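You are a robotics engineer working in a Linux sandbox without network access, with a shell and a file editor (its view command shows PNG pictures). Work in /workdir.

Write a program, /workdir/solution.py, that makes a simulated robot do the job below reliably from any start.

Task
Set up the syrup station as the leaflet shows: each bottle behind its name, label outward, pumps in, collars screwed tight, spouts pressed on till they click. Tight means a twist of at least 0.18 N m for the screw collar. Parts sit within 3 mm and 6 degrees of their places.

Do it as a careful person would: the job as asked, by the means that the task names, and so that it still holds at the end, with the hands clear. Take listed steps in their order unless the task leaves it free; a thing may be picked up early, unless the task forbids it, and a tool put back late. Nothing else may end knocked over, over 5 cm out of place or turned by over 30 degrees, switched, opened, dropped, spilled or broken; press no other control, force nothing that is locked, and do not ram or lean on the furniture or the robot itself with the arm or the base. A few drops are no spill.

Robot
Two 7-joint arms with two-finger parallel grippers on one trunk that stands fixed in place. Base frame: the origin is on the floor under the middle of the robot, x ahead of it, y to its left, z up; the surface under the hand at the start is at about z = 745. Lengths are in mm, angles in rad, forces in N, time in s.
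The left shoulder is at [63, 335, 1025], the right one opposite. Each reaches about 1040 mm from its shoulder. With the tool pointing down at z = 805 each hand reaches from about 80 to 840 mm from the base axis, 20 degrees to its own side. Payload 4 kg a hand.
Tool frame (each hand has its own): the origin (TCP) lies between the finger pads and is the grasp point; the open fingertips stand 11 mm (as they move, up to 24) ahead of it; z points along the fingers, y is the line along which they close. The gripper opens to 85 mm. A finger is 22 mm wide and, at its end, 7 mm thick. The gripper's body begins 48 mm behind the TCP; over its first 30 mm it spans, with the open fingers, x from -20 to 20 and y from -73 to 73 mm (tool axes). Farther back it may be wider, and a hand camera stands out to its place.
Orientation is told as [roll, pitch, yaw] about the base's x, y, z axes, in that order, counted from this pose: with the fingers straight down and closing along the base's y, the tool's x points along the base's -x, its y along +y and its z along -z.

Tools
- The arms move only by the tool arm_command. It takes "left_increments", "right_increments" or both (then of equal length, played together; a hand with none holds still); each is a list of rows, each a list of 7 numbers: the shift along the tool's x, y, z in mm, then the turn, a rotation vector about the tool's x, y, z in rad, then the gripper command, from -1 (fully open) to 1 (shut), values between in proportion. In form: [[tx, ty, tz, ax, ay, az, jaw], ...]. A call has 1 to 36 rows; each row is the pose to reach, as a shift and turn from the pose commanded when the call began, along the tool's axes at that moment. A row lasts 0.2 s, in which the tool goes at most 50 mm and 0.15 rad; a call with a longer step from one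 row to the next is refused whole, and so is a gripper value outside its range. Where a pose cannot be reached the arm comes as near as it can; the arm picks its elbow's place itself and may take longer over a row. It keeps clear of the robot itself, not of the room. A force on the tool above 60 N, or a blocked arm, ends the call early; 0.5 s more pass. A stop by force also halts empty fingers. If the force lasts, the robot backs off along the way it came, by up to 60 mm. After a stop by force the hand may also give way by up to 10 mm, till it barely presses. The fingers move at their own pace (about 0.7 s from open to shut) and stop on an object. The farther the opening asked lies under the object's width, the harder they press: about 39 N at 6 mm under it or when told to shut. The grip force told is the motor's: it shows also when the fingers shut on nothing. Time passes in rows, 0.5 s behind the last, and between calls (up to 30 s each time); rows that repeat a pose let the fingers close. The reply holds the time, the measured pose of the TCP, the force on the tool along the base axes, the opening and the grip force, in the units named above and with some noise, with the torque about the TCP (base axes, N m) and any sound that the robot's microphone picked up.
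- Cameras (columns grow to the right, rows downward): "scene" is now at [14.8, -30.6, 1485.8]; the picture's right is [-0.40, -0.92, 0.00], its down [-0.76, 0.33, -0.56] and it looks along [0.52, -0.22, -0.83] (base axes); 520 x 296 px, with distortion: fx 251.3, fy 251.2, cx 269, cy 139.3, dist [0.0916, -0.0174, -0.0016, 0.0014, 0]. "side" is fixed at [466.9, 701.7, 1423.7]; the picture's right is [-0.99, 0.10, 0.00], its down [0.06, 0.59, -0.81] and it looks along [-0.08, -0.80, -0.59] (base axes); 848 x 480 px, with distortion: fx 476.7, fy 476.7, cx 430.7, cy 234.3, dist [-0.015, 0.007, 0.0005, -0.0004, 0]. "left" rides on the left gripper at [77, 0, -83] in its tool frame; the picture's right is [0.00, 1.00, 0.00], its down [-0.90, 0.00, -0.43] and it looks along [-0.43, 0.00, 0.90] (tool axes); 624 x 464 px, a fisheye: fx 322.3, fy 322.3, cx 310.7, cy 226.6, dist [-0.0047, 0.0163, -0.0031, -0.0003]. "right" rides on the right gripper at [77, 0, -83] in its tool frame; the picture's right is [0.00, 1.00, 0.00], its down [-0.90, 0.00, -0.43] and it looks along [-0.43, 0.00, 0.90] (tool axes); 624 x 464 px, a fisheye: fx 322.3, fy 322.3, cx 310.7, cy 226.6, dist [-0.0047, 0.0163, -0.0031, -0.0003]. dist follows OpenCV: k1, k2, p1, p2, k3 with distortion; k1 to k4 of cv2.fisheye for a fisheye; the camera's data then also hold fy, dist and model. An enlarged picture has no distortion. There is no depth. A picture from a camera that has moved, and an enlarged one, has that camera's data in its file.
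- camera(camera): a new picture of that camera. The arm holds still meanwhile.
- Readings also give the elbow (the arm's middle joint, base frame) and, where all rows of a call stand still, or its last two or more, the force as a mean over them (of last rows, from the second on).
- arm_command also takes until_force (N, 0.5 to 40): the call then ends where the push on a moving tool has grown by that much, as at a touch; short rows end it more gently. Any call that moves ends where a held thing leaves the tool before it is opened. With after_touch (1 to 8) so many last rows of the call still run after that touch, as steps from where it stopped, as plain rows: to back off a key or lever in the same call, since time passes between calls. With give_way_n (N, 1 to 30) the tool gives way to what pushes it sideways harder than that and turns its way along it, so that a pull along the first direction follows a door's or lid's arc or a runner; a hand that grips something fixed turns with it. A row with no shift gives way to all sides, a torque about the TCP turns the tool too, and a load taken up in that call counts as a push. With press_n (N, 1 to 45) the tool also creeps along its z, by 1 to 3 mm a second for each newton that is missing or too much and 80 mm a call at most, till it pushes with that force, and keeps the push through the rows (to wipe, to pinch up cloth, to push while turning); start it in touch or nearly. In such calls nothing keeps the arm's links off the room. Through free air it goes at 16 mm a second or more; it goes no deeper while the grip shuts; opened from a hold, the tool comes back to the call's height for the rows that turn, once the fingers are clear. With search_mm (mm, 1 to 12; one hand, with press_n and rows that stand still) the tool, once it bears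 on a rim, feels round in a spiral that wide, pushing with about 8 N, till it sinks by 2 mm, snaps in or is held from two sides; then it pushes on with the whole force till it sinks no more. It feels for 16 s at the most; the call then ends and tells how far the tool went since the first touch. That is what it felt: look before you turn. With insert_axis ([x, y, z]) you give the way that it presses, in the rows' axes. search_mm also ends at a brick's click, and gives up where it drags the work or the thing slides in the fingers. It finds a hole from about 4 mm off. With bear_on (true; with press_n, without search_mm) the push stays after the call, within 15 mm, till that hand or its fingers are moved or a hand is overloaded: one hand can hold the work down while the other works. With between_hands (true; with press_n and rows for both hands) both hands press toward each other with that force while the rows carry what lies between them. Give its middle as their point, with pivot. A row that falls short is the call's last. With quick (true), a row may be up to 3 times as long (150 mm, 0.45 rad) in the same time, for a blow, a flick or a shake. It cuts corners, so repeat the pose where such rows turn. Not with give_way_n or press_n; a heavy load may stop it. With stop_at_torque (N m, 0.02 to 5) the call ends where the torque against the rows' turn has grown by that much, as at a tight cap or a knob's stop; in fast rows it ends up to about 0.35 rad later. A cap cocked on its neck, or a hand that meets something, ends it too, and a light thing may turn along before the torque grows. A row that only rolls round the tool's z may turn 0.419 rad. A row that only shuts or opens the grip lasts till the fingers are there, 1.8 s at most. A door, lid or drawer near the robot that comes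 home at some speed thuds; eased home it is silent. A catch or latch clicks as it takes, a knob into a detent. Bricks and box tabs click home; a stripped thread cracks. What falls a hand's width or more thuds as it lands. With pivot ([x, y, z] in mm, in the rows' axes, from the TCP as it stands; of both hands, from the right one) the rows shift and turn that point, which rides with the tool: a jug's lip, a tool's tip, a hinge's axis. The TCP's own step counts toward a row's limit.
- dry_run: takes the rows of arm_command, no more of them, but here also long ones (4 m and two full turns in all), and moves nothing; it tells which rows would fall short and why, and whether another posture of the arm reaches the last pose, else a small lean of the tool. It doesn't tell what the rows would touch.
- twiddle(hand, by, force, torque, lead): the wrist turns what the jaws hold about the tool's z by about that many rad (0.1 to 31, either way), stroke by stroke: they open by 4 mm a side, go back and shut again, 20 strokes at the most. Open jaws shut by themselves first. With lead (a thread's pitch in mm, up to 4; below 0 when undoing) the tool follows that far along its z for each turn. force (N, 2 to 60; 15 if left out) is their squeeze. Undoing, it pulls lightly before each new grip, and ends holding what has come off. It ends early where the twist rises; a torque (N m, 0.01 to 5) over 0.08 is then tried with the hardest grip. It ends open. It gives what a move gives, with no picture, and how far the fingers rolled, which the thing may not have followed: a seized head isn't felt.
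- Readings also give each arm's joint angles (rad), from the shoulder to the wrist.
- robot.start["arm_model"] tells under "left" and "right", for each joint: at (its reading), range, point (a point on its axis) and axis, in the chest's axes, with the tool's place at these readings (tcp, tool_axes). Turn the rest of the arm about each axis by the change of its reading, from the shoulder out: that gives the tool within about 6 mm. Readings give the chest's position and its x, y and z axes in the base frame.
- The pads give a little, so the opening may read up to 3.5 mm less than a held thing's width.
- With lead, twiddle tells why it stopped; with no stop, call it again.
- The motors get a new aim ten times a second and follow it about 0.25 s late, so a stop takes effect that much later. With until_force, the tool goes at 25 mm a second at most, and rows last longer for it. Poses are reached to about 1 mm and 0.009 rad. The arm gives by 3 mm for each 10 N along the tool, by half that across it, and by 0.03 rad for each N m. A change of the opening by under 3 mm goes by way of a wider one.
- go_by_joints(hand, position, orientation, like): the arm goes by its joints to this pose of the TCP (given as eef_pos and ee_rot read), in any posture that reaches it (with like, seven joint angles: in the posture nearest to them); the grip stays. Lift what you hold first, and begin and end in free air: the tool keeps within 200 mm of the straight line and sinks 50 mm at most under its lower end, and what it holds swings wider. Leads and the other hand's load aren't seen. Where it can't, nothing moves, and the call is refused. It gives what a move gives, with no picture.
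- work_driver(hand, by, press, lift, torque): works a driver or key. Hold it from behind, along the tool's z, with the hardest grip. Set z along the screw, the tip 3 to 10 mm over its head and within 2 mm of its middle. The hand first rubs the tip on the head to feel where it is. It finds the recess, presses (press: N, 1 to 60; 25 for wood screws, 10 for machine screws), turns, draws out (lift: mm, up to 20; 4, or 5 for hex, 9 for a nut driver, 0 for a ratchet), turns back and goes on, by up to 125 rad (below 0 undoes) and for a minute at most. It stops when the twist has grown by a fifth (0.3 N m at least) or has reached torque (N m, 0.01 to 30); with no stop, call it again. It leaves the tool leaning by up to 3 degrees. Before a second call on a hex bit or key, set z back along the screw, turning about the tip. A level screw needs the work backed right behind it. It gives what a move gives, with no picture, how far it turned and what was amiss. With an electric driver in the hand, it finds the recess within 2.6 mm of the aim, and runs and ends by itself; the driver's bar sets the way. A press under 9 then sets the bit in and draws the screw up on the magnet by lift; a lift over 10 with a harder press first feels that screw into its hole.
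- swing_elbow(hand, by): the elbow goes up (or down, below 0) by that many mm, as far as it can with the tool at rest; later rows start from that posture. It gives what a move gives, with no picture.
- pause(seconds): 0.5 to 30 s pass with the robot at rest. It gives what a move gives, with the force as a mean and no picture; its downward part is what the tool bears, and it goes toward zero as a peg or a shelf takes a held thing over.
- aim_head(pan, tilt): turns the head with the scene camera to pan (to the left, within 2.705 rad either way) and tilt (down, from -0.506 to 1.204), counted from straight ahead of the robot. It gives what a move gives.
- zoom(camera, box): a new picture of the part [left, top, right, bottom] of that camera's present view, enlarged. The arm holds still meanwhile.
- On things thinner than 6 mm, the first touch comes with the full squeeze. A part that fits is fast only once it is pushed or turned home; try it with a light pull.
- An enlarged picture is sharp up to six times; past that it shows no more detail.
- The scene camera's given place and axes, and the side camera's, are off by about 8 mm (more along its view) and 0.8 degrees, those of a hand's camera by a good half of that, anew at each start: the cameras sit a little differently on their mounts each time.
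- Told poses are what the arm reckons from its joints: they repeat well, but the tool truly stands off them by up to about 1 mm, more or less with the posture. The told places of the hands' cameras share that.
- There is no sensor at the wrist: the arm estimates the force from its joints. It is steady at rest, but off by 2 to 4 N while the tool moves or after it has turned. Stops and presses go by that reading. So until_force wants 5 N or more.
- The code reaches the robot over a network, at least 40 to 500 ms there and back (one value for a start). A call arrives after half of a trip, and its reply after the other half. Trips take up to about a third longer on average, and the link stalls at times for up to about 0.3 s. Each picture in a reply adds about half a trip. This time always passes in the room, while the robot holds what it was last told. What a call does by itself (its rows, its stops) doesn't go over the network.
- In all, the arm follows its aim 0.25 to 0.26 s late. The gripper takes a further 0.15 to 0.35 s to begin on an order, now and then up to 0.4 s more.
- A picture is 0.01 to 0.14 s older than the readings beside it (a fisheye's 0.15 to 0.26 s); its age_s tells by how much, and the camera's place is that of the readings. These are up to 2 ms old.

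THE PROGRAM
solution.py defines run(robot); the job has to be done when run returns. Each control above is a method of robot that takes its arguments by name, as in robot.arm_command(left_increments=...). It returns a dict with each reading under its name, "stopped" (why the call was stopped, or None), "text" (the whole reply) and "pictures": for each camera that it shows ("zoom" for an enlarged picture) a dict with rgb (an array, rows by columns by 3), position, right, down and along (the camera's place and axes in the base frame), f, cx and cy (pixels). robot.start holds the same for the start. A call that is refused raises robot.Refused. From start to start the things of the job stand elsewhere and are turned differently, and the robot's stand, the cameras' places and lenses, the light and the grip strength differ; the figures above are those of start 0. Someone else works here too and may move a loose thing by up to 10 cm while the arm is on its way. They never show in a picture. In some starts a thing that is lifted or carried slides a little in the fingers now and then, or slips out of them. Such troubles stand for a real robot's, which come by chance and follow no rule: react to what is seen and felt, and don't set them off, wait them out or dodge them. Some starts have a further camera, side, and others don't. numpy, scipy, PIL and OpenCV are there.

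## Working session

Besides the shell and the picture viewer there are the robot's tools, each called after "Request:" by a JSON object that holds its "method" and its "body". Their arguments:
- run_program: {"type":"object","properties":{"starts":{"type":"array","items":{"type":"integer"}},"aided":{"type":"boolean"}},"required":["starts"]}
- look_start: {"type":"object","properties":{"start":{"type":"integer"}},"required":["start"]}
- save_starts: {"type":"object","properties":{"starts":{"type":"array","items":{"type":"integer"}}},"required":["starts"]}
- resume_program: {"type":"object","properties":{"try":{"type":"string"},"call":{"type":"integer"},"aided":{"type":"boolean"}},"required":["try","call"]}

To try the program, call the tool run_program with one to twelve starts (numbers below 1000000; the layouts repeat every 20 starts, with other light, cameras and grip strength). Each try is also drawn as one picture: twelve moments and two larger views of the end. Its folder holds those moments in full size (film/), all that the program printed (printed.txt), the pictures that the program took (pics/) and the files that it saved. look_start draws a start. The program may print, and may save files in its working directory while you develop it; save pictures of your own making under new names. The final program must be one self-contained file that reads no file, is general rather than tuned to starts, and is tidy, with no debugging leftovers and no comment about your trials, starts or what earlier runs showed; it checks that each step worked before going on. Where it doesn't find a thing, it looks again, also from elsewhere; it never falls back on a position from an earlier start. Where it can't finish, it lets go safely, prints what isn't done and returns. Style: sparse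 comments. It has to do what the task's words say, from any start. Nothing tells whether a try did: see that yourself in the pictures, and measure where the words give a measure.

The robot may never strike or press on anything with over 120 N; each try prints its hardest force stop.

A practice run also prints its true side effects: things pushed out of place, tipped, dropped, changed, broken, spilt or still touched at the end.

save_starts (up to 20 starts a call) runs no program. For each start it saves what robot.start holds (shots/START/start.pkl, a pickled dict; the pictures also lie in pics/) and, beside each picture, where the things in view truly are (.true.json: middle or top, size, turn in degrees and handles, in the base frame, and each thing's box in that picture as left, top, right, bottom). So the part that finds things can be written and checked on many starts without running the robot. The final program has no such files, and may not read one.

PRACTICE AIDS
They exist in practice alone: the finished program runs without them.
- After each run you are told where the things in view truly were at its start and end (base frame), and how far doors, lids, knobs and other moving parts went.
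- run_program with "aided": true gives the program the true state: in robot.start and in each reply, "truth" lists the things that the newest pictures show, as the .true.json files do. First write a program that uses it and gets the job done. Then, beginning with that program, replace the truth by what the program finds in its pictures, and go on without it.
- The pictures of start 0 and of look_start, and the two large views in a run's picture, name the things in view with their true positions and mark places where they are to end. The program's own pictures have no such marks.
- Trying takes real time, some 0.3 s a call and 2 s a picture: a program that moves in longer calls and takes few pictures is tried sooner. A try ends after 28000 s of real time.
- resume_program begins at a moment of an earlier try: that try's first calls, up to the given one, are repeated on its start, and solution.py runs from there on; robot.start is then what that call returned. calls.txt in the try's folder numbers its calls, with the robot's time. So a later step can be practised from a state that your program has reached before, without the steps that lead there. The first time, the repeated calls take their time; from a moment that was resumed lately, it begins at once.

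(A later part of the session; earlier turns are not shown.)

Request:
{"method": "run_program", "body": {"starts": [112,115,120,121,123,116], "aided": true}}

```text
start 112: the program ran to its end; ended at 1146 s after 561 calls; force stops 0; side effects: none; picture: runs/029_start112/film.png
truly, at the start (base frame, mm): caramel syrup bottle middle [465.0, 310.0, 822.0], turned -82.0 degrees; syrup pump middle [575.0, -170.0, 845.0], turned -90.0 degrees; mint syrup bottle middle [577.0, 212.0, 822.0], turned 115.0 degrees; syrup pump middle [575.0, -225.0, 845.0], turned -90.0 degrees; raspberry syrup bottle middle [397.0, 212.0, 822.0], turned -59.0 degrees; syrup pump middle [575.0, -280.0, 845.0], turned -90.0 degrees; screw collar middle [480.0, -145.0, 766.0], turned -90.0 degrees; pump spout middle [395.0, -145.0, 768.0], turned -90.0 degrees; screw collar middle [480.0, -213.0, 766.0], turned -90.0 degrees; pump spout middle [395.0, -213.0, 768.0], turned -90.0 degrees; screw collar middle [480.0, -281.0, 766.0], turned -90.0 degrees; pump spout middle [395.0, -281.0, 768.0], turned -90.0 degrees; syrup caddy middle [525.0, 25.0, 775.0], turned -90.0 degrees; teal parts board middle [485.0, 25.0, 814.0], turned -90.0 degrees; syrup station leaflet middle [773.0, 173.0, 878.0], turned -89.0 degrees
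truly, at the end (base frame, mm): caramel syrup bottle middle [525.0, 106.0, 830.0], turned -90.0 degrees; syrup pump middle [525.0, 105.0, 857.0], turned -96.0 degrees; mint syrup bottle middle [524.0, 25.0, 830.0], turned -90.0 degrees; syrup pump middle [524.0, 24.0, 857.0], turned -90.0 degrees; raspberry syrup bottle middle [525.0, -55.0, 830.0], turned -90.0 degrees; syrup pump middle [525.0, -56.0, 857.0], turned -89.0 degrees; screw collar middle [525.0, 106.0, 897.0], turned -98.0 degrees; pump spout middle [395.0, -145.0, 768.0], turned -90.0 degrees; screw collar middle [524.0, 25.0, 897.0], turned -64.0 degrees; pump spout middle [395.0, -213.0, 768.0], turned -90.0 degrees; screw collar middle [525.0, -55.0, 897.0], turned -36.0 degrees; pump spout middle [395.0, -281.0, 768.0], turned -90.0 degrees
LEFT []

start 115: the program ran to its end; ended at 755 s after 405 calls; force stops 0; side effects: none; picture: runs/029_start115/film.png
truly, at the start (base frame, mm): caramel syrup bottle middle [365.0, 360.0, 822.0], turned -82.0 degrees; syrup pump middle [475.0, -120.0, 845.0], turned -90.0 degrees; mint syrup bottle middle [460.0, 280.0, 822.0], turned -102.0 degrees; syrup pump middle [475.0, -175.0, 845.0], turned -90.0 degrees; raspberry syrup bottle middle [315.0, 265.0, 822.0], turned -85.0 degrees; syrup pump middle [475.0, -230.0, 845.0], turned -90.0 degrees; screw collar middle [380.0, -95.0, 766.0], turned -90.0 degrees; pump spout middle [295.0, -95.0, 768.0], turned -90.0 degrees; screw collar middle [380.0, -163.0, 766.0], turned -90.0 degrees; pump spout middle [295.0, -163.0, 768.0], turned -90.0 degrees; screw collar middle [368.0, -249.0, 766.0], turned -64.0 degrees; pump spout middle [295.0, -231.0, 768.0], turned -90.0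 degrees; syrup caddy middle [425.0, 75.0, 775.0], turned -90.0 degrees; teal parts board middle [385.0, 75.0, 814.0], turned -90.0 degrees; syrup station leaflet middle [691.0, 257.0, 878.0], turned -92.0 degrees
truly, at the end (base frame, mm): caramel syrup bottle middle [426.0, 154.0, 830.0], turned -90.0 degrees; syrup pump middle [426.0, 154.0, 857.0], turned -95.0 degrees; mint syrup bottle middle [426.0, 74.0, 830.0], turned -90.0 degrees; syrup pump middle [426.0, 74.0, 857.0], turned -91.0 degrees; raspberry syrup bottle middle [425.0, -5.0, 830.0], turned -90.0 degrees; syrup pump middle [425.0, -6.0, 857.0], turned -90.0 degrees; screw collar middle [426.0, 154.0, 897.0], turned -112.0 degrees; pump spout middle [295.0, -95.0, 768.0], turned -90.0 degrees; screw collar middle [426.0, 74.0, 897.0], turned -70.0 degrees; pump spout middle [295.0, -163.0, 768.0], turned -90.0 degrees; screw collar middle [425.0, -5.0, 897.0], turned 146.0 degrees; pump spout middle [295.0, -231.0, 768.0], turned -90.0 degrees
LEFT []

start 120: the program ran to its end; ended at 639 s after 332 calls; force stops 0; side effects: none; picture: runs/029_start120/film.png
truly, at the start (base frame, mm): caramel syrup bottle middle [419.0, 132.0, 822.0], turned -170.0 degrees; syrup pump middle [525.0, -320.0, 845.0], turned -90.0 degrees; mint syrup bottle middle [510.0, 80.0, 822.0], turned -102.0 degrees; syrup pump middle [525.0, -375.0, 845.0], turned -90.0 degrees; raspberry syrup bottle middle [365.0, 65.0, 822.0], turned -85.0 degrees; syrup pump middle [525.0, -430.0, 845.0], turned -90.0 degrees; screw collar middle [430.0, -295.0, 766.0], turned -90.0 degrees; pump spout middle [345.0, -295.0, 768.0], turned -90.0 degrees; screw collar middle [430.0, -363.0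, 766.0], turned -90.0 degrees; pump spout middle [345.0, -363.0, 768.0], turned -90.0 degrees; screw collar middle [430.0, -431.0, 766.0], turned -90.0 degrees; pump spout middle [345.0, -431.0, 768.0], turned -90.0 degrees; syrup station leaflet middle [717.0, 127.0, 878.0], turned -95.0 degrees; syrup caddy middle [475.0, -125.0, 775.0], turned -90.0 degrees; teal parts board middle [435.0, -125.0, 814.0], turned -90.0 degrees
truly, at the end (base frame, mm): caramel syrup bottle middle [476.0, -46.0, 830.0], turned -90.0 degrees; syrup pump middle [476.0, -45.0, 857.0], turned -86.0 degrees; mint syrup bottle middle [476.0, -125.0, 830.0], turned -89.0 degrees; syrup pump middle [476.0, -125.0, 857.0], turned -111.0 degrees; raspberry syrup bottle middle [475.0, -206.0, 830.0], turned -90.0 degrees; syrup pump middle [475.0, -206.0, 857.0], turned -86.0 degrees; screw collar middle [476.0, -46.0, 897.0], turned -63.0 degrees; pump spout middle [345.0, -295.0, 768.0], turned -90.0 degrees; screw collar middle [476.0, -125.0, 897.0], turned 32.0 degrees; pump spout middle [345.0, -363.0, 768.0], turned -90.0 degrees; screw collar middle [475.0, -206.0, 897.0], turned -84.0 degrees; pump spout middle [345.0, -431.0, 768.0], turned -90.0 degrees; syrup caddy middle [475.0, -125.0, 775.0], turned -90.0 degrees; teal parts board middle [435.0, -125.0, 814.0], turned -90.0 degrees
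CRASH                                                           ~~~~~~^^^^^^
  File "solution.py", line 1788, in _place
    sc = self.scene; self.hunt([COLLAR]); th = sc.loose(COLLAR)[0]; home = th.pose
                                               ~~~~~~~~~~~~~~~~^^^
IndexError: list index out of

start 121: the program ran to its end; ended at 781 s after 351 calls; force stops 0; side effects: none; picture: runs/029_start121/film.png
truly, at the start (base frame, mm): caramel syrup bottle middle [499.0, 156.0, 822.0], turned 124.0 degrees; syrup pump middle [625.0, -320.0, 845.0], turned -90.0 degrees; mint syrup bottle middle [598.0, 72.0, 822.0], turned 151.0 degrees; syrup pump middle [625.0, -375.0, 845.0], turned -90.0 degrees; raspberry syrup bottle middle [465.0, 65.0, 822.0], turned -85.0 degrees; syrup pump middle [625.0, -430.0, 845.0], turned -90.0 degrees; screw collar middle [530.0, -295.0, 766.0], turned -90.0 degrees; pump spout middle [445.0, -295.0, 768.0], turned -90.0 degrees; screw collar middle [530.0, -363.0, 766.0], turned -90.0 degrees; pump spout middle [455.0, -382.0, 768.0], turned 83.0 degrees; screw collar middle [530.0, -431.0, 766.0], turned -90.0 degrees; pump spout middle [435.0, -442.0, 768.0], turned -128.0 degrees; syrup caddy middle [575.0, -125.0, 775.0], turned -90.0 degrees; teal parts board middle [535.0, -125.0, 814.0], turned -90.0 degrees
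truly, at the end (base frame, mm): caramel syrup bottle middle [575.0, -45.0, 830.0], turned -90.0 degrees; syrup pump middle [574.0, -45.0, 857.0], turned -85.0 degrees; mint syrup bottle middle [574.0, -125.0, 830.0], turned -90.0 degrees; syrup pump middle [574.0, -126.0, 857.0], turned -89.0 degrees; raspberry syrup bottle middle [574.0, -205.0, 830.0], turned -90.0 degrees; syrup pump middle [574.0, -206.0, 857.0], turned -88.0 degrees; screw collar middle [575.0, -45.0, 897.0], turned -95.0 degrees; pump spout middle [445.0, -295.0, 768.0], turned -90.0 degrees; screw collar middle [574.0, -125.0, 897.0], turned -50.0 degrees; pump spout middle [455.0, -382.0, 768.0], turned 83.0 degrees; screw collar middle [626.0, -374.0, 766.0], turned -52.0 degrees; pump spout middle [435.0, -442.0, 768.0], turned -128.0 degrees
LEFT ['fit the collar of the raspberry bottle']

start 123: the program ran to its end; ended at 1261 s after 503 calls; force stops 0; side effects: none; picture: runs/029_start123/film.png
truly, at the start (base frame, mm): caramel syrup bottle middle [465.0, 210.0, 822.0], turned -82.0 degrees; syrup pump middle [575.0, -270.0, 845.0], turned -90.0 degrees; mint syrup bottle middle [560.0, 130.0, 822.0], turned -102.0 degrees; syrup pump middle [575.0, -325.0, 845.0], turned -90.0 degrees; raspberry syrup bottle middle [415.0, 115.0, 822.0], turned -85.0 degrees; syrup pump middle [575.0, -380.0, 845.0], turned -90.0 degrees; screw collar middle [480.0, -245.0, 766.0], turned -90.0 degrees; pump spout middle [395.0, -245.0, 768.0], turned -90.0 degrees; screw collar middle [480.0, -313.0, 766.0], turned -90.0 degrees; pump spout middle [395.0, -313.0, 768.0], turned -90.0 degrees; screw collar middle [489.0, -385.0, 766.0], turned -69.0 degrees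; pump spout middle [395.0, -381.0, 768.0], turned -90.0 degrees; syrup caddy middle [525.0, -75.0, 775.0], turned -90.0 degrees; teal parts board middle [485.0, -75.0, 814.0], turned -90.0 degrees; syrup station leaflet middle [772.0, 152.0, 878.0], turned -87.0 degrees
truly, at the end (base frame, mm): caramel syrup bottle middle [525.0, 6.0, 830.0], turned -90.0 degrees; syrup pump middle [525.0, 5.0, 857.0], turned -87.0 degrees; mint syrup bottle middle [526.0, -75.0, 830.0], turned -90.0 degrees; syrup pump middle [526.0, -76.0, 857.0], turned -84.0 degrees; raspberry syrup bottle middle [525.0, -155.0, 830.0], turned -90.0 degrees; syrup pump middle [525.0, -156.0, 857.0], turned -89.0 degrees; screw collar middle [525.0, 6.0, 897.0], turned -90.0 degrees; pump spout middle [395.0, -245.0, 768.0], turned -90.0 degrees; screw collar middle [526.0, -75.0, 897.0], turned 8.0 degrees; pump spout middle [395.0, -313.0, 768.0], turned -90.0 degrees; screw collar middle [525.0, -155.0, 897.0], turned -94.0 degrees; pump spout middle [395.0, -381.0, 768.0], turned -90.0 degrees; syrup caddy middle [525.0, -75.0, 775.0], turned -90.0 degrees; teal parts board middle [485.0, -75.0, 814.0], turned -90.0 degrees; syrup station leaflet middle [772.0, 152.0, 878.0], turned -87.0 degrees
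CRASH                                                           ~~~~~~^^^^^^
  File "solution.py", line 1788, in _place
    sc = self.scene; self.hunt([COLLAR]); th = sc.loose(COLLAR)[0]; home = th.pose
                                               ~~~~~~~~~~~~~~~~^^^
IndexError: list index out of

start 116: the program ran to its end; ended at 1044 s after 564 calls; force stops 0; side effects: none; picture: runs/029_start116/film.png
truly, at the start (base frame, mm): caramel syrup bottle middle [567.0, 376.0, 822.0], turned 41.0 degrees; syrup pump middle [675.0, -120.0, 845.0], turned -90.0 degrees; mint syrup bottle middle [660.0, 280.0, 822.0], turned -102.0 degrees; syrup pump middle [675.0, -175.0, 845.0], turned -90.0 degrees; raspberry syrup bottle middle [515.0, 265.0, 822.0], turned -85.0 degrees; syrup pump middle [675.0, -230.0, 845.0], turned -90.0 degrees; screw collar middle [580.0, -95.0, 766.0], turned -90.0 degrees; pump spout middle [518.0, -86.0, 768.0], turned -52.0 degrees; screw collar middle [580.0, -163.0, 766.0], turned -90.0 degrees; pump spout middle [495.0, -163.0, 768.0], turned -90.0 degrees; screw collar middle [565.0, -240.0, 766.0], turned 158.0 degrees; pump spout middle [495.0, -231.0, 768.0], turned -90.0 degrees; syrup caddy middle [625.0, 75.0, 775.0], turned -90.0 degrees; teal parts board middle [585.0, 75.0, 814.0], turned -90.0 degrees
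truly, at the end (base frame, mm): caramel syrup bottle middle [625.0, 155.0, 830.0], turned -90.0 degrees; syrup pump middle [625.0, 155.0, 857.0], turned -95.0 degrees; mint syrup bottle middle [625.0, 75.0, 830.0], turned -90.0 degrees; syrup pump middle [625.0, 75.0, 857.0], turned -85.0 degrees; raspberry syrup bottle middle [625.0, -5.0, 830.0], turned -91.0 degrees; syrup pump middle [625.0, -5.0, 857.0], turned -30.0 degrees; screw collar middle [625.0, 155.0, 897.0], turned -155.0 degrees; pump spout middle [518.0, -86.0, 768.0], turned -52.0 degrees; screw collar middle [625.0, 75.0, 897.0], turned -29.0 degrees; pump spout middle [495.0, -163.0, 768.0], turned -90.0 degrees; screw collar middle [625.0, -5.0, 897.0], turned 118.0 degrees; pump spout middle [495.0, -231.0, 768.0], turned -90.0 degrees
LEFT []
```

```bash
cd /workdir; for s in 112 115 120 121 123 116; do echo == $s; grep -hE "CELL|PLACED|PRINT Could" runs/029_start$s/log.txt | grep -v "test: next" | cut -c1-170 | uniq -c; grep -c leant runs/029_start$s/calls.log; done
```

```text
== 112
      1 PRINT Could not fit the mint bottle: a bottle has been moved.
      1 CELL (-20, 202)
      1 PLACED (-20, 202)
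      1 CELL (-50, 250)
      2 PRINT Could not fit the collar of the raspberry bottle: the collar is no longer where it was.
      1 CELL (5, 150)
      1 PLACED (5, 150)
      1 PRINT Could not fit the collar of the raspberry bottle: it cannot be reached.
      1 CELL (-31, 295)
      1 PLACED (-31, 295)
      1 CELL (-43, 220)
      1 PRINT Could not fit the collar of the raspberry bottle: the collar is no longer where it was.
      1 CELL (17, 150)
      1 PRINT Could not fit the collar of the raspberry bottle: the left arm was stopped: stopped in row 15 (left hand): the held thing left the tool; the commanded pose is now t
      1 CELL (-7, 315)
      1 PLACED (-7, 315)
0
== 115
      1 CELL (-20, 202)
      1 PLACED (-20, 202)
      1 CELL (-50, 250) no plan
      1 CELL (5, 150)
      1 PLACED (5, 150)
      1 CELL (-31, 295) no plan
      1 CELL (-43, 220) no plan
      1 CELL (17, 150)
      1 PLACED (17, 150)
      1 CELL (-7, 315)
      1 PLACED (-7, 315)
0
== 120
      1 CELL (-20, 202)
      1 PLACED (-20, 202)
      1 CELL (-50, 250)
      1 PLACED (-50, 250)
0
== 121
      1 PRINT Could not fit the raspberry bottle: a bottle has been moved.
      1 CELL (-20, 202)
      1 PLACED (-20, 202)
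      1 CELL (-50, 250)
      1 PLACED (-50, 250)
      3 PRINT Could not fit the collar of the raspberry bottle: it cannot be reached.
0
== 123
      1 CELL (-20, 202)
      1 PLACED (-20, 202)
      1 CELL (-50, 250)
      1 PLACED (-50, 250)
      1 CELL (5, 150)
      1 PLACED (5, 150)
      1 CELL (-31, 295)
      1 PRINT Could not fit the collar of the raspberry bottle: the left arm was stopped: stopped in row 18 (left hand): the held thing left the tool; the commanded pose is now t
      1 CELL (-43, 220)
      1 PLACED (-43, 220)
0
== 116
      1 PRINT Could not fit the collar of the caramel bottle: the fingers did not close on the collar.
      1 CELL (-20, 202)
      1 PLACED (-20, 202)
      1 CELL (-50, 250)
      1 PRINT Could not fit the collar of the raspberry bottle: the collar is no longer where it was.
      1 CELL (5, 150)
      1 PLACED (5, 150)
      1 PRINT Could not fit the collar of the raspberry bottle: the right arm was stopped: stopped in row 3 (right hand): the arm was blocked (upper arm on something outside); th
      1 PRINT Could not fit the collar of the raspberry bottle: the right arm was stopped: stopped in row 5 (right hand): the arm was blocked; the commanded pose is now the measu
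      1 CELL (-31, 295)
      1 PLACED (-31, 295)
      1 CELL (-43, 220)
      1 PRINT Could not fit the collar of the raspberry bottle: the collar is no longer where it was.
      1 CELL (17, 150)
      1 PLACED (17, 150)
      1 CELL (-7, 315)
      1 PLACED (-7, 315)
4
```

```bash
cd /workdir && grep -n "leant" runs/029_start116/calls.log | cut -c1-420; grep -n -A28 "PLACED (5, 150)" runs/029_start116/log.txt | cut -c1-200
```

```text
355:355 arm_command r t 644.4  p [586.6, -122.8, 845.0] r [-0.004, -0.705, 1.054] F [-1.3, 0.1, -0.6] Tz -0.14 gap 48.0 0.1 el [358.1, -538.1, 1237.0] q [-1.124, 1.894, -1.939, -0.328] q7 -0.061 ['the right upper arm leant on something, up to 19 N']
356:356 arm_command r t 646.3  p [580.9, -110.4, 867.5] r [-0.002, -0.701, 1.079] F [-0.5, 0.4, -1.0] Tz -0.26 gap 48.0 0.1 el [352.1, -527.9, 1254.0] q [-1.148, 1.88, -2.084, -0.354] q7 0.047 ['the right upper arm leant on something, up to 65 N', 'hardest press of base, trunk or arm so far: 63 N', 'stops so far: 1', 'stopped in row 3 (right hand): the arm was blocked (upper arm on something outside); the commanded p
357:357 arm_command r t 647.8  p [576.9, -102.6, 961.0] r [-0.005, -0.704, 1.091] F [0.0, 0.1, -0.5] Tz 0.05 gap 48.0 0.2 el [325.1, -539.0, 1276.0] q [-1.393, 1.791, -2.25, -0.599] q7 0.129 ['the right upper arm leant on something, up to 37 N', 'hardest press of base, trunk or arm so far: 63 N', 'stops so far: 2', 'stopped in row 5 (right hand): the arm was blocked; the commanded pose is now the measured one']
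358:358 arm_command r t 651.6  p [564.8, -158.4, 1007.1] r [-0.007, 0.0, 2.723] F [-0.5, 4.0, -1.3] Tz -0.21 gap 48.0 0.2 el [396.1, -421.0, 1261.0] q [-1.513, 1.19, -2.136, -1.724] q7 1.735 ['the right upper arm leant on something, up to 23 N', 'hardest press of base, trunk or arm so far: 63 N', 'stops so far: 2']
205:PLACED (5, 150)
206-#355-356 t646 hunt ((coll)) SETBACK the right arm was stopped: stopped in row 3 (right hand): the arm was blocked (upper arm on something outside); the commanded pose is now the measured one
207-#355-356 t646 install (((coll 2))) SETBACK the right arm was stopped: stopped in row 3 (right hand): the arm was blocked (upper arm on something outside); the commanded pose is now the measured on
208-PRINT Could not fit the collar of the raspberry bottle: the right arm was stopped: stopped in row 3 (right hand): the arm was blocked (upper arm on something outside); the commanded pose is now th
209-#356-357 t648 hunt ((coll)) SETBACK the right arm was stopped: stopped in row 5 (right hand): the arm was blocked; the commanded pose is now the measured one
210-#356-357 t648 install (((coll 2))) SETBACK the right arm was stopped: stopped in row 5 (right hand): the arm was blocked; the commanded pose is now the measured one
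211-PRINT Could not fit the collar of the raspberry bottle: the right arm was stopped: stopped in row 5 (right hand): the arm was blocked; the commanded pose is now the measured one.
212-     found#361 coll [619.3 -74.1 757. ]/0 err [1.3 1.9 0. ] yaw -0.0 tilt 0
213-#357-361 t663 hunt ((coll))  cpu 0.4
214-#361-361 t663 plan (coll[619. -74. 757.] ((0 [623.3  -4.9 888.5]/0))) -> (r [ 9.8  0.  26.4]/140 36 [  0.   80.  131.5]/0) cpu 2.2
215-     near#366 coll 0.92 moved [-0.7 -0.3  0. ] err [0.6 1.6 0. ] yaw -0.0 tilt 0
216-#361-368 t678 take (coll[619. -74. 757.] r [ 9.8  0.  26.4]/140 36)  cpu 0.4
217-     held#370 coll 0.88 [ 9.8  0.6 25.5] d [ 0.2  0.6 -1.4] [-0. -0. -0.] err [-1.1  0.3  0.6] yaw -0.0 tilt 0
218-     held#372 coll 0.85 [10.   0.5 25.3] d [ 0.2 -0.1 -0.1] [-0.  0. -0.] err [-0.5  0.6  0.2] yaw -0.0 tilt 0
219-     held#374 coll 0.88 [ 9.8  0.5 25.5] d [-0.2  0.   0.1] [-0.   0.1  0. ] err [-0.6  0.6  1.2] yaw -0.0 tilt 0
220-     held#376 coll 0.88 [10.   0.7 25.8] d [0.2 0.2 0.3] [-0.  0. -0.] err [-1.2 -0.2  0.3] yaw -0.0 tilt 0
221-     held#378 coll 0.88 [ 9.8  0.9 26. ] d [-0.2  0.1  0.3] [-0.  0.  0.] err [-1.4  0.2  0.1] yaw -0.0 tilt 0
222-#368-378 t689 carry ([623.3  -4.9 970.5]/0)  cpu 2.1
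223-#357-378 t689 install (((coll 2))) SETBACK test: next cell
224-PRINT Could not fit the collar of the raspberry bottle: test: next cell.
225-     held#380 coll 0.87 [10.1  0.9 25.6] d [ 0.4  0.  -0.4] [0. 0. 0.] err [-1.2 -0.4  0.5] yaw -0.0 tilt 0
226-     held#382 coll 0.90 [ 9.8  0.8 25.6] d [-0.4 -0.2  0. ] [-0. -0.  0.] err [-1.   0.2  1. ] yaw -0.0 tilt 0
227-     held#384 coll 0.71 [ 9.7  0.8 25.5] d [-0.   0.1 -0.2] [-0.  -1.1 -0. ] err [-0.6  0.3  0.5] yaw -0.0 tilt 0
228-     held#386 coll 0.90 [ 9.9  0.6 25.6] d [ 0.2 -0.2  0.2] [-0.   1.1  0. ] err [-0.6 -0.5  0.9] yaw -0.0 tilt 0
229-#378-386 t701 carry ([509.8 352.9 766. ]/0)  cpu 1.2
230-#378-389 t706 put_down ()  cpu 3.0
231-     found#393 coll [512.7 353.3 757. ]/0 err [0.7 0.3 0. ] yaw -0.0 tilt 0
232-#389-393 t714 hunt ((coll))  cpu 0.4
233-#393-393 t714 plan (coll[ 658. -220.  757.] ((0 [512.7 353.3 757. ]/0))) -> (l [-9.8 -0.  26.4]/140 36 [ 112.  -278.8   -0. ]/0) cpu 1.9
```

```bash
cd /workdir && grep -A28 "PLACED (-50, 250)" runs/029_start120/log.txt | cut -c1-200; echo; grep -A24 "PLACED (-43, 220)" runs/029_start123/log.txt | cut -c1-200; cat cl cq
```

```text
PLACED (-50, 250)
     found#305 coll [ 525. -376.  757.]/0 err [-0. -1.  0.] yaw 0.0 tilt 0
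#299-305 t563 hunt ((coll))  cpu 0.8
#305-305 t563 plan (coll[ 525. -376.  757.] ((0 [ 473.3 -204.9  888.5]/0))) -> (l [-11.9   0.   24.8]/130 36 [  0.   80.  131.5]/0) cpu 1.3
     near#310 coll 0.90 moved [-4.3 -0.5  0. ] err [ 0.2 -1.1  0. ] yaw 0.0 tilt 0
#305-312 t586 take (coll[ 525. -376.  757.] l [-11.9   0.   24.8]/130 36)  cpu 0.4
     held#316 coll 0.95 [-10.2   0.8  28.4] d [0.2 2.2 1.7] [0.  3.3 0. ] err [ 0.7 -1.7 -1. ] yaw 0.0 tilt 0
     held#318 coll 0.94 [-9.8  0.8 28.2] d [ 0.4 -0.1 -0.3] [ 0. -0. -0.] err [ 1.5 -1.3 -0.4] yaw 0.0 tilt 1
     held#320 coll 0.91 [-10.5   0.8  27.4] d [-0.7  0.1 -0.7] [ 0.  -2.6  0. ] err [ 0.1 -1.5 -0.7] yaw 0.0 tilt 1
#312-320 t596 carry ([ 476.1 -205.   970.5]/0)  cpu 1.2
#299-320 t596 install (((coll 2))) SETBACK test: next cell
PRINT Could not fit the collar of the raspberry bottle: test: next cell.
#320-320 t596 carry ([352.1 153.7 766. ]/0) SETBACK the collar could not be carried to its place
#320-323 t611 put_down ()  cpu 8.1
     near#332 coll 0.89 moved [ 1.5 -0.8  0. ] err [-0.2  0.3  0.5] yaw -0.0 tilt 0
     found#332 coll [ 474.8 -205.7  888.5]/0 err [-0.2  0.3  0.5] yaw -0.0 tilt 0
#323-332 t638 hunt ((coll))  cpu 1.7
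Traceback (most recent call last):
  File "solution.py", line 1778, in run
    try: globals().get('dev_run', _run)(TAP)
         ~~~~~~~~~~~~~~~~~~~~~~~~~~~~~~^^^^^
  File "solution.py", line 1810, in dev_run
    print('LEFT ' + str(job.work()))
                        ~~~~~~~~^^
  File "solution.py", line 1680, in work
    spent[steps[0][0]] += self.attempt(*steps[0])
                          ~~~~~~~~~~~~^^^^^^^^^^^
  File "solution.py", line 1671, in attempt
    action()

PLACED (-43, 220)
     found#477 coll [ 571.  -295.1  757.2]/0 err [-0.  -1.1  0.2] yaw 0.0 tilt 0
#467-477 t1178 hunt ((coll))  cpu 1.5
#477-477 t1178 plan (coll[ 571. -295.  757.] ((0 [ 523.5 -155.   888.7]/0))) -> (l [-11.9  -0.   24.8]/130 36 [ -0.   80.  131.5]/0) cpu 1.8
     near#482 coll 0.92 moved [-4.7 -1.5  0. ] err [ 0.9 -1.2  0. ] yaw -0.0 tilt 0
#477-484 t1202 take (coll[ 572. -295.  757.] l [-11.9  -0.   24.8]/130 36)  cpu 0.4
     held#486 coll 0.91 [-11.9   0.8  25.8] d [0.  0.2 1.6] [-0.   3.8  0. ] err [ 1.2 -0.4 -1.3] yaw -0.0 tilt 0
     held#488 coll 0.90 [-11.9   0.8  25.4] d [-0.  -0.  -0.4] [-0.  0. -0.] err [ 2.  -0.2 -1.3] yaw -0.0 tilt 0
     held#490 coll 0.90 [-12.4   0.6  24.3] d [-0.5 -0.1 -1. ] [-0.  -3.5 -0. ] err [ 1.1 -0.7 -0.1] yaw -0.0 tilt 0
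#484-490 t1211 carry ([ 526.6 -154.4  970.5]/0)  cpu 0.9
#467-490 t1211 install (((coll 2))) SETBACK test: next cell
PRINT Could not fit the collar of the raspberry bottle: test: next cell.
#490-490 t1211 carry ([402.4 201.1 766. ]/0) SETBACK the collar could not be carried to its place
#490-493 t1229 put_down ()  cpu 8.0
     near#502 coll 0.85 moved [ 1.  -0.4  0. ] err [-0.5 -0.4  0.7] yaw 0.0 tilt 0
     found#502 coll [ 524.5 -155.4  888.7]/0 err [-0.5 -0.4  0.7] yaw 0.0 tilt 0
#493-502 t1260 hunt ((coll))  cpu 1.3
Traceback (most recent call last):
  File "solution.py", line 1778, in run
    try: globals().get('dev_run', _run)(TAP)
         ~~~~~~~~~~~~~~~~~~~~~~~~~~~~~~^^^^^
  File "solution.py", line 1810, in dev_run
    print('LEFT ' + str(job.work()))
                        ~~~~~~~~^^
  File "solution.py", line 1680, in work
#!/usr/bin/env python
import sys,re
r,a,b=sys.argv[1],int(sys.argv[2]),int(sys.argv[3])
for l in open(f'/workdir/runs/{r}/calls.log'):
    if a<=int(l.split()[0])<=b and (len(sys.argv)>4 or l.split()[1] not in('zoom','camera')):
        l=l.replace('arm_command ','').replace(', ',' ').replace("'",'').replace('stop_at_torque: ','T').replace('until_force: ','U')
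        l=re.sub(r' el \[.*?\]','',l); l=re.sub(r'r \[\S+ \S+ (\S+)\]',r'y\1',l); l=re.sub(r'stopped in row (\d+) \(\w+ hand\)',r'STOP\1',l)
        print(l.strip()[:190])
#!/usr/bin/env python
# calls with model posture against true joints
import sys,re
from t8 import *
r,a,b=sys.argv[1],int(sys.argv[2]),int(sys.argv[3]); A={'l':FakeArm('left'),'r':FakeArm('right')}
for l in open(f'/workdir/runs/{r}/calls.log'):
    w=l.split()
    if a<=int(w[0])<=b and w[1] not in('zoom','camera'):
        g=lambda k:eval(re.search(' '+k+r' (\[.*?\])',l)[1]); T=pose_of(g('p'),Rotation.from_euler('xyz',g('r')).as_matrix()@DOWNWARD); arm=A[w[2]]; s,be,ro,tw=arm.posture(T)
        q7=float(re.search(r'q7 (\S+)',l)[1]); ex=l.split('q7 ')[1].split(' ',1)[1].strip()
        print(w[0],w[1][0],w[2],np.round(T[:3,3]).astype(int).tolist(),'ln%.0f@%.0f'%(180-np.degrees(tilt_of(T)),np.degrees(heading(T[:3,2]))),'sp%.0f'%s,'m %.1f %.1f %.1f'%(arm.outward*tw,be,arm.outward*(PI-ro)),'q3-7',*['%.1f'%v for v in g('q')+[q7]],'g'+re.search(r'gap (\d+)',l)[1],re.sub(r'stopped in row (\d+) \(\w+ hand\)',r'S\1',ex)[:int(sys.argv[4]) if len(sys.argv)>4 else 70])
```

```bash
cd /workdir && ./cq 029_start116 335 380 50; sed -n '335,380p' runs/029_start116/calls.log | grep -o "^[0-9]* [a-z_]* . \| el \[[^]]*\]" | paste -sd' ' | sed 's/ \([0-9]* [a-z_]* . \)/\n\1/g' | grep el | head -40
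```

```text
336 a l [508, 352, 782] ln10@-54 sp422 m -0.3 0.5 1.4 q3-7 -0.1 1.9 -0.2 0.5 1.2 g35 ["S4: the force on the tool changed by as much as 
337 a l [508, 352, 782] ln10@-56 sp425 m -0.3 0.5 1.4 q3-7 -0.1 1.9 -0.1 0.5 1.2 g48 
338 a l [500, 364, 862] ln10@-55 sp437 m -0.2 0.7 1.3 q3-7 -0.1 1.9 -0.1 0.7 1.2 g48 
339 a l [499, 360, 1008] ln0@140 sp527 m 0.0 1.2 0.8 q3-7 -0.0 1.6 0.0 1.2 0.8 g48 
340 a l [499, 360, 1008] ln0@140 sp527 m 0.0 1.2 0.8 q3-7 -0.0 1.6 0.0 1.2 0.8 g84 
342 g l [240, 495, 1135] ln0@35 sp482 m -0.0 1.6 2.3 q3-7 0.1 1.7 0.0 1.6 2.3 g85 
343 a r [240, -390, 1135] ln0@-178 sp459 m 0.0 1.6 -1.2 q3-7 0.0 1.8 0.0 1.6 -1.2 g48 
344 a r [512, 292, 989] ln40@91 sp655 m -0.6 0.9 -2.0 q3-7 -0.5 1.0 -0.2 0.8 -2.3 g48 
345 g r [512, 292, 991] ln40@91 sp656 m -0.6 0.9 -2.0 q3-7 -0.0 1.0 -0.6 0.9 -2.0 g48 
346 a r [512, 292, 844] ln40@91 sp625 m -0.9 0.7 -1.7 q3-7 -0.1 1.1 -0.7 0.6 -1.8 g48 
349 a r [508, 344, 783] ln40@90 sp655 m -0.8 0.6 -1.8 q3-7 -0.1 1.0 -0.7 0.6 -1.8 g48 
350 a r [508, 344, 783] ln40@90 sp654 m -0.8 0.6 -1.8 q3-7 -0.1 1.0 -0.7 0.6 -1.8 g35 
351 a r [573, -126, 804] ln40@60 sp411 m -1.7 0.6 -0.6 q3-7 -0.9 2.0 -1.8 -0.1 -0.2 g35 
352 a r [614, -82, 787] ln40@60 sp458 m -1.6 0.5 -0.8 q3-7 -0.9 1.8 -1.8 -0.2 -0.2 g35 
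353 a r [614, -82, 783] ln40@60 sp458 m -1.6 0.5 -0.8 q3-7 -0.9 1.8 -1.8 -0.2 -0.2 g35 ["S3: the force on the tool changed by as much as 
354 a r [614, -82, 783] ln40@60 sp458 m -1.6 0.5 -0.8 q3-7 -0.9 1.8 -1.8 -0.2 -0.2 g48 
355 a r [587, -123, 845] ln40@60 sp429 m -1.4 0.6 -0.9 q3-7 -1.1 1.9 -1.9 -0.3 -0.1 g48 ['the right upper arm leant on something, up to 19
356 a r [581, -110, 868] ln40@62 sp433 m -1.3 0.6 -1.0 q3-7 -1.1 1.9 -2.1 -0.4 0.0 g48 ['the right upper arm leant on something, up to 65
357 a r [577, -103, 961] ln40@62 sp457 m -1.0 0.7 -1.4 q3-7 -1.4 1.8 -2.2 -0.6 0.1 g48 ['the right upper arm leant on something, up to 37
358 a r [565, -158, 1007] ln0@66 sp605 m -0.0 1.4 -0.8 q3-7 -1.5 1.2 -2.1 -1.7 1.7 g48 ['the right upper arm leant on something, up to 23
359 g r [565, -158, 1007] ln0@66 sp606 m -0.0 1.4 -0.8 q3-7 -0.0 1.2 0.0 1.4 -0.7 g48 ['hardest press of base, trunk or arm so far: 63 N
360 a r [565, -158, 1008] ln0@66 sp607 m -0.0 1.4 -0.8 q3-7 -0.0 1.2 0.0 1.4 -0.7 g85 ['hardest press of base, trunk or arm so far: 63 N
362 a r [565, -158, 1008] ln0@66 sp607 m -0.0 1.4 -0.8 q3-7 -0.0 1.2 0.0 1.4 -0.7 g48 ['hardest press of base, trunk or arm so far: 63 N
363 a r [590, -127, 991] ln40@60 sp475 m -0.9 0.7 -1.5 q3-7 0.0 1.8 -0.9 0.8 -1.5 g48 ['hardest press of base, trunk or arm so far: 63 N
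364 a r [588, -128, 845] ln40@61 sp433 m -1.4 0.6 -0.9 q3-7 -0.2 1.9 -1.3 0.5 -1.0 g48 ['hardest press of base, trunk or arm so far: 63 N
367 a r [614, -83, 784] ln40@64 sp470 m -1.5 0.6 -0.8 q3-7 -0.2 1.8 -1.4 0.4 -0.9 g48 ['hardest press of base, trunk or arm so far: 63 N
368 a r [614, -83, 784] ln40@64 sp469 m -1.5 0.6 -0.8 q3-7 -0.2 1.8 -1.4 0.4 -0.9 g35 ['hardest press of base, trunk or arm so far: 63 N
369 a r [592, -129, 851] ln40@64 sp446 m -1.3 0.6 -1.0 q3-7 -0.1 1.9 -1.2 0.6 -1.0 g35 ['hardest press of base, trunk or arm so far: 63 N
371 a r [591, -128, 884] ln40@64 sp452 m -1.2 0.6 -1.1 q3-7 -0.1 1.8 -1.1 0.6 -1.2 g35 ['hardest press of base, trunk or arm so far: 63 N
373 a r [609, -117, 884] ln40@64 sp470 m -1.1 0.6 -1.2 q3-7 -0.1 1.8 -1.1 0.6 -1.2 g35 ['hardest press of base, trunk or arm so far: 63 N
375 a r [609, -117, 998] ln40@105 sp633 m -0.7 1.5 -1.2 q3-7 -0.0 1.1 -0.7 1.5 -1.2 g35 ['hardest press of base, trunk or arm so far: 63 N
377 a r [626, -14, 997] ln40@105 sp661 m -0.7 1.4 -1.4 q3-7 -0.0 0.9 -0.7 1.4 -1.4 g35 ['hardest press of base, trunk or arm so far: 63 N
379 a r [523, 300, 997] ln40@105 sp707 m -0.6 1.3 -1.9 q3-7 -0.0 0.6 -0.6 1.3 -1.9 g35 ['hardest press of base, trunk or arm so far: 63 N
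336 arm_command l   el [311.1, 401.0, 1355.0]
337 arm_command l   el [311.9, 400.1, 1353.9]
338 arm_command l   el [253.0, 392.0, 1394.0]
339 arm_command l   el [203.9, 346.0, 1420.0]
340 arm_command l   el [203.9, 346.0, 1420.0]
342 go_by_joints l   el [-1.0, 291.1, 1439.0]
343 arm_command r   el [-59.9, -298.9, 1427.0]
344 arm_command r   el [340.9, -161.0, 1288.0]
345 go_by_joints r   el [296.9, -119.1, 1302.0]
346 arm_command r   el [339.0, -107.2, 1247.9]
349 arm_command r   el [342.0, -62.8, 1186.9]
350 arm_command r   el [341.0, -62.8, 1188.0]
351 arm_command r   el [367.0, -499.0, 1259.0]
352 arm_command r   el [403.9, -472.9, 1221.1]
353 arm_command r   el [405.1, -470.1, 1220.8]
354 arm_command r   el [405.1, -470.1, 1220.8]
355 arm_command r   el [358.1, -538.1, 1237.0]
356 arm_command r   el [352.1, -527.9, 1254.0]
357 arm_command r   el [325.1, -539.0, 1276.0]
358 arm_command r   el [396.1, -421.0, 1261.0]
359 go_by_joints r   el [275.0, -263.9, 1380.1]
360 arm_command r   el [275.1, -265.0, 1381.0]
362 arm_command r   el [275.2, -265.0, 1380.2]
363 arm_command r   el [235.0, -319.0, 1408.0]
364 arm_command r   el [329.0, -348.2, 1348.0]
367 arm_command r   el [384.1, -331.0, 1293.1]
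368 arm_command r   el [384.1, -331.0, 1293.1]
369 arm_command r   el [328.9, -344.1, 1348.1]
371 arm_command r   el [306.8, -335.0, 1365.2]
373 arm_command r   el [317.1, -325.8, 1357.9]
375 arm_command r   el [358.0, -331.9, 1320.9]
377 arm_command r   el [375.9, -279.0, 1298.0]
379 arm_command r   el [338.9, -101.8, 1242.0]
```

```bash
cd /workdir && grep -c swing_elbow runs/029_*/calls.log; cat src/x_res.py; cat res.txt; sed -n '350,356p' runs/029_start116/calls.txt | cut -c1-150; cat ed.py; cat mg
```

```text
runs/029_start112/calls.log:1
runs/029_start115/calls.log:0
runs/029_start116/calls.log:1
runs/029_start120/calls.log:1
runs/029_start121/calls.log:1
runs/029_start123/calls.log:1
def dev_run(tap):
    job = Job(tap); path, lost = eval(open('/workdir/res.txt').read()); _restore(job, '/workdir/runs/' + path)
    for a in job.arms: a.aim = a.pose; a.opening = a.gap
    for t in list(job.scene.things):
        if tilt_of(t.pose) > 0.5: job.lose(t)
    for name, near, seen in lost:
        kind, = [k for k in KINDS if k.name == name]
        if near: job.scene.things.remove(min(job.scene.loose(kind), key=lambda t: norm(t.pose[:2, 3] - near)))
        job.last_seen[kind] = np.array([*seen, 777.])
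    if STOP := os.path.exists('/workdir/stop.txt') and open('/workdir/stop.txt').read().strip():
        sl = job.steps_left; job.steps_left = lambda: [s for s in sl() if STOP in s[0]]
    print('LEFT ' + str(job.work()))
('020_start55/rec/state_453.st',[])
350 628.2 s arm_command
351 637.6 s arm_command
352 639.9 s arm_command
353 641.5 s arm_command
354 642.6 s arm_command
355 644.4 s arm_command
356 646.3 s arm_command
def edit(p, *pairs):
    s=open(p).read()
    for pair in pairs:
        if len(pair)==3:
            a,b,new=pair; i=s.index(a); j=s.index(b,i) if b else len(s); s=s[:i]+new+s[j:]
        else:
            assert pair[0] in s, pair[0]; s=s.replace(*pair)
    open(p,'w').write(s)
#!/usr/bin/env python
import sys,glob,re,pickle,numpy as np
from t18 import caddy
for r in sorted(glob.glob(f'/workdir/runs/{sys.argv[1]}*')):
    L=open(r+'/log.txt').read(); C=open(r+'/calls.log').read(); s=int(r.split('start')[1])
    mn=lambda p:min(map(float,re.findall(p,L)),default=9)
    a={};b={}
    for f in sorted(glob.glob(r+'/rec/*.pkl')):
        for t in pickle.load(open(f,'rb'))['truth'] or []:
            if 'collar' in t['name'] and 885<t['centre'][2]<900:
                k=round((t['centre'][1]-caddy(s)[1])/80); (a if t['centre'][2]>896 else b)[k]=t['yaw']
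    el=[eval(m) for m in re.findall(r'(?m)^\d+ \w+ r .* el (\[.*?\])',C)]
    ins=[int(y)-int(x) for x,y in re.findall(r'#(\d+)-(\d+) t\d+ insert',L)]
    F=max(np.linalg.norm(eval(m)) for m in re.findall(r' F (\[.*?\])',C))
    print(s,'grip %.0f'%max(map(float,re.findall(r'gap \S+ (\S+) el',C))),'near',*['%.2f'%mn(r'near#\d+ %s (\S+)'%k) for k in('(?:mint|cara|rasp)','pump','coll','spou')],
      'held',*['%.2f'%mn(r'held#\d+ %s (\S+)'%k) for k in('(?:mint|cara|rasp)','pump','coll','spou')],'over',[int((a[k]-b[k])%360) for k in b if k in a],'Nm',*re.findall(r'bore (\S+)',L),
      'strokes',L.count(' stroke '),'ins',[i for i in ins if i>5],'F %.0f'%F,'wall %.0f'%(min(e[1] for e in el)-caddy(s)[1]+675),*[f'{w}:{C.count(w)}' for w in('leant','crack','thud','pop','left the tool','out of reach') if w in C],*(['fallen'] if 'fallen' in L else []))
    for l in re.findall(r'PRINT ((?:Could|Not).*)',L)[:5]: print('     ',l[:130])
```

```bash
cd /workdir && for s in 112 116 120 121 123; do n=$(grep swing_elbow runs/029_start$s/calls.log | cut -d' ' -f1); sed -n "$((n-1)),${n}p" runs/029_start$s/calls.log | sed 's/ F .* el / el /' | cut -c1-260; done; grep -A22 "PLACED (-50, 250)" runs/029_start121/log.txt | cut -c1-180
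```

```text
109 arm_command l t 208.1  p [523.9, 24.8, 900.8] r [0.0, 0.002, -0.007] el [374.0, 285.9, 1301.2] q [-0.859, 1.292, 0.648, 1.267] q7 2.117 
110 swing_elbow l t 210.0 {'hand': 'left', 'by': 42.464909503004435} p [523.9, 25.2, 900.8] r [0.002, 0.002, -0.006] el [320.8, 227.1, 1339.0] q [-0.342, 1.304, 0.25, 1.147] q7 2.388 
229 arm_command l t 395.2  p [592.8, -168.8, 996.3] r [0.005, 0.698, 1.929] el [408.0, 308.9, 1260.9] q [-1.203, 1.234, 0.857, 0.77] q7 0.061 
230 swing_elbow l t 398.5 {'hand': 'left', 'by': 86.60282741593443} p [592.7, -168.8, 996.4] r [0.003, 0.696, 1.927] el [313.1, 222.9, 1344.1] q [-0.321, 1.251, -0.293, 0.634] q7 0.798 
271 arm_command r t 470.4  p [232.5, 19.9, 997.3] r [-0.002, -0.705, -0.441] el [195.1, -136.0, 1373.0] q [-0.922, 1.709, 0.922, 1.696] q7 0.545 
272 swing_elbow r t 472.1 {'hand': 'right', 'by': 33.05645295531076} p [232.8, 19.5, 997.2] r [-0.002, -0.705, -0.441] el [126.1, -150.2, 1400.0] q [-0.483, 1.719, 0.775, 1.517] q7 0.705 
292 arm_command r t 535.3  p [376.2, -28.4, 806.8] r [-0.007, -0.698, -0.173] el [320.9, -131.0, 1288.9] q [-0.808, 2.138, 1.581, 1.285] q7 0.386 
293 swing_elbow r t 537.2 {'hand': 'right', 'by': 57.53093061157165} p [376.1, -28.4, 806.8] r [-0.007, -0.698, -0.171] el [211.0, -95.0, 1339.9] q [-0.283, 2.15, 1.464, 0.88] q7 0.412 
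344 arm_command l t 809.6  p [407.4, 206.4, 1040.7] r [-0.005, 0.833, 0.867] el [351.1, 604.0, 1157.9] q [-1.824, 1.464, 0.452, 1.663] q7 1.29 
345 swing_elbow l t 813.8 {'hand': 'left', 'by': 230.25947963862478} p [407.4, 206.7, 1040.8] r [-0.005, 0.831, 0.866] el [270.1, 386.9, 1385.0] q [-0.215, 1.484, -0.483, 1.709] q7 2.377 
PLACED (-50, 250)
     found#326 coll [ 626.1 -374.5  757.1]/0 err [ 0.1 -0.5  0.1] yaw 0.0 tilt 0
#319-326 t625 hunt ((coll))  cpu 0.9
#326-326 t625 plan (coll[ 626. -375.  757.] ((0 [ 573.6 -204.4  888.6]/0)))  cpu 1.4
#326-326 t625 plan (coll[451. 155. 778.] ((0 [ 573.6 -204.4  888.6]/0))) -> (l [-11.9   0.   24.8]/130 36 [  0.   80.  131.5]/0) cpu 0.7
#326-326 t625 plan (coll[452. 150. 778.] ((0 [ 573.6 -204.4  888.6]/0))) -> (l [11.9  0.  24.8]/130 36 [  0.   80.  131.5]/0) cpu 0.8
#326-326 t625 plan (coll[456. 146. 778.] ((0 [ 573.6 -204.4  888.6]/0))) -> (l [11.9  0.  24.8]/130 36 [  0.   80.  131.5]/0) cpu 0.8
#326-326 t625 plan (coll[460. 145. 778.] ((0 [ 573.6 -204.4  888.6]/0))) -> (l [13.4  0.  22.5]/120 36 [  0.   80.  131.5]/0) cpu 0.6
#326-326 t625 plan (coll[465. 146. 778.] ((0 [ 573.6 -204.4  888.6]/0))) -> (r [14.2  0.  19.9]/110 36 [  0.   80.  131.5]/0) cpu 0.6
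#326-326 t625 plan (coll[469. 150. 778.] ((0 [ 573.6 -204.4  888.6]/0))) -> (r [11.9 -0.  24.8]/130 36 [  0.   80.  131.5]/0) cpu 0.7
#326-326 t625 plan (coll[470. 155. 778.] ((0 [ 573.6 -204.4  888.6]/0))) -> (r [11.9  0.  24.8]/130 36 [  0.   80.  131.5]/0) cpu 0.9
#326-326 t625 plan (coll[468. 159. 778.] ((0 [ 573.6 -204.4  888.6]/0))) -> (l [-9.8  0.  26.4]/140 36 [  0.   80.  131.5]/0) cpu 0.8
#326-326 t625 plan (coll[465. 163. 778.] ((0 [ 573.6 -204.4  888.6]/0))) -> (l [-11.9   0.   24.8]/130 36 [  0.   80.  131.5]/0) cpu 0.9
#326-326 t625 plan (coll[460. 164. 778.] ((0 [ 573.6 -204.4  888.6]/0))) -> (r [-11.9   0.   24.8]/130 36 [  0.   80.  131.5]/0) cpu 0.9
#326-326 t625 plan (coll[456. 163. 778.] ((0 [ 573.6 -204.4  888.6]/0))) -> (r [11.9  0.  24.8]/130 36 [  0.   80.  131.5]/0) cpu 1.0
#326-326 t625 plan (coll[452. 159. 778.] ((0 [ 573.6 -204.4  888.6]/0))) -> (r [-11.9  -0.   24.8]/130 36 [  0.   80.  131.5]/0) cpu 0.6
#326-326 t625 plan (coll[ 442. -185.  778.] ((0 [ 573.6 -204.4  888.6]/0))) -> (l [14.   0.  17.2]/100 36 [  0.   80.  131.5]/0) cpu 0.7
#326-326 t625 plan (coll[ 444. -190.  778.] ((0 [ 573.6 -204.4  888.6]/0))) -> (l [14.2  0.  19.9]/110 36 [  0.   80.  131.5]/0) cpu 0.6
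#326-326 t625 plan (coll[ 447. -193.  778.] ((0 [ 573.6 -204.4  888.6]/0))) -> (l [13.4 -0.  22.5]/120 36 [  0.   80.  131.5]/0) cpu 0.9
#326-326 t625 plan (coll[ 452. -195.  778.] ((0 [ 573.6 -204.4  888.6]/0))) -> (r [11.9  0.  24.8]/130 36 [  0.   80.  131.5]/0) cpu 0.8
#326-326 t625 plan (coll[ 456. -193.  778.] ((0 [ 573.6 -204.4  888.6]/0))) -> (r [11.9  0.  24.8]/130 36 [  0.   80.  131.5]/0) cpu 0.8
#326-326 t625 plan (coll[ 460. -190.  778.] ((0 [ 573.6 -204.4  888.6]/0))) -> (r [-9.8  0.  26.4]/140 36 [  0.   80.  131.5]/0) cpu 0.8
#326-326 t625 plan (coll[ 461. -185.  778.] ((0 [ 573.6 -204.4  888.6]/0))) -> (l [-9.8  0.  26.4]/140 36 [  0.   80.  131.5]/0) cpu 0.6
```

```bash
cd /workdir && grep -B6 -A10 "did not close on the collar" runs/029_start116/log.txt | cut -c1-190 | head -40
```

```text
#192-197 t328 insert ([623.3  -4.9 895. ]/0 2)  cpu 0.2
     near#198 pump 0.75 moved [-0.9 -0.7  0. ] err [-0.9 -0.4  0. ] yaw 0.0 tilt 0
#179-198 t328 install (((pump 2)))  cpu 2.6
#198-198 t328 hunt ((coll))  cpu 0.0
#198-198 t328 plan (coll[581. -93. 757.] ((0 [624.5 155.1 888.5]/0))) -> (l [ 0.   0.  24.8]/180 36 [ -0.  -80.  131.5]/0) cpu 1.9
     near#205 coll 0.93 moved [-4.1 -1.3  0. ] err [ 0.3 -0.1  0. ] yaw -0.0 tilt 0
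#198-209 t353 take (coll[580. -95. 757.] l [ 0.   0.  24.8]/180 36) SETBACK the fingers did not close on the collar
#198-209 t353 install (((coll 0) (coll 1) (coll 2))) SETBACK the fingers did not close on the collar
PRINT Could not fit the collar of the caramel bottle: the fingers did not close on the collar.
     found#217 coll [ 662.1 -140.5  757. ]/0 err [ 0.1 -0.5  0. ] yaw 0.0 tilt 0
#209-217 t370 hunt ((coll))  cpu 0.9
#217-217 t370 plan (coll[ 662. -141.  757.] ((0 [624.5 155.1 888.5]/0))) -> (l [-9.8  0.  26.4]/140 36 [ -0.  -80.  131.5]/0) cpu 1.7
     near#222 coll 0.89 moved [-4.1 -0.7  0. ] err [ 0.4 -1.   0. ] yaw 0.0 tilt 0
#217-224 t388 take (coll[ 662. -141.  757.] l [-9.8  0.  26.4]/140 36)  cpu 0.4
     held#228 coll 0.94 [-9.4  0.4 27.5] d [-0.2  0.2  1.1] [-0.   1.8  0. ] err [ 0.3 -0.9 -0.7] yaw 0.0 tilt 0
     held#231 coll 0.94 [-9.9 -0.6 27.2] d [-0.5 -0.9 -0.2] [-0.  -0.1  0. ] err [ 0.5 -0.7 -0.8] yaw 0.0 tilt 1
     held#233 coll 0.93 [-9.8 -0.4 27.4] d [0.  0.2 0.2] [ 0.  -0.3 -0. ] err [ 0.7 -0.5 -0.5] yaw 0.0 tilt 1
#224-233 t403 carry ([625.6 154.9 970.5]/0)  cpu 1.5
     near#234 pump 0.00 moved [-5. -5.  0.] err [-4.4 -5.5  0. ] yaw -0.0 tilt 0
```

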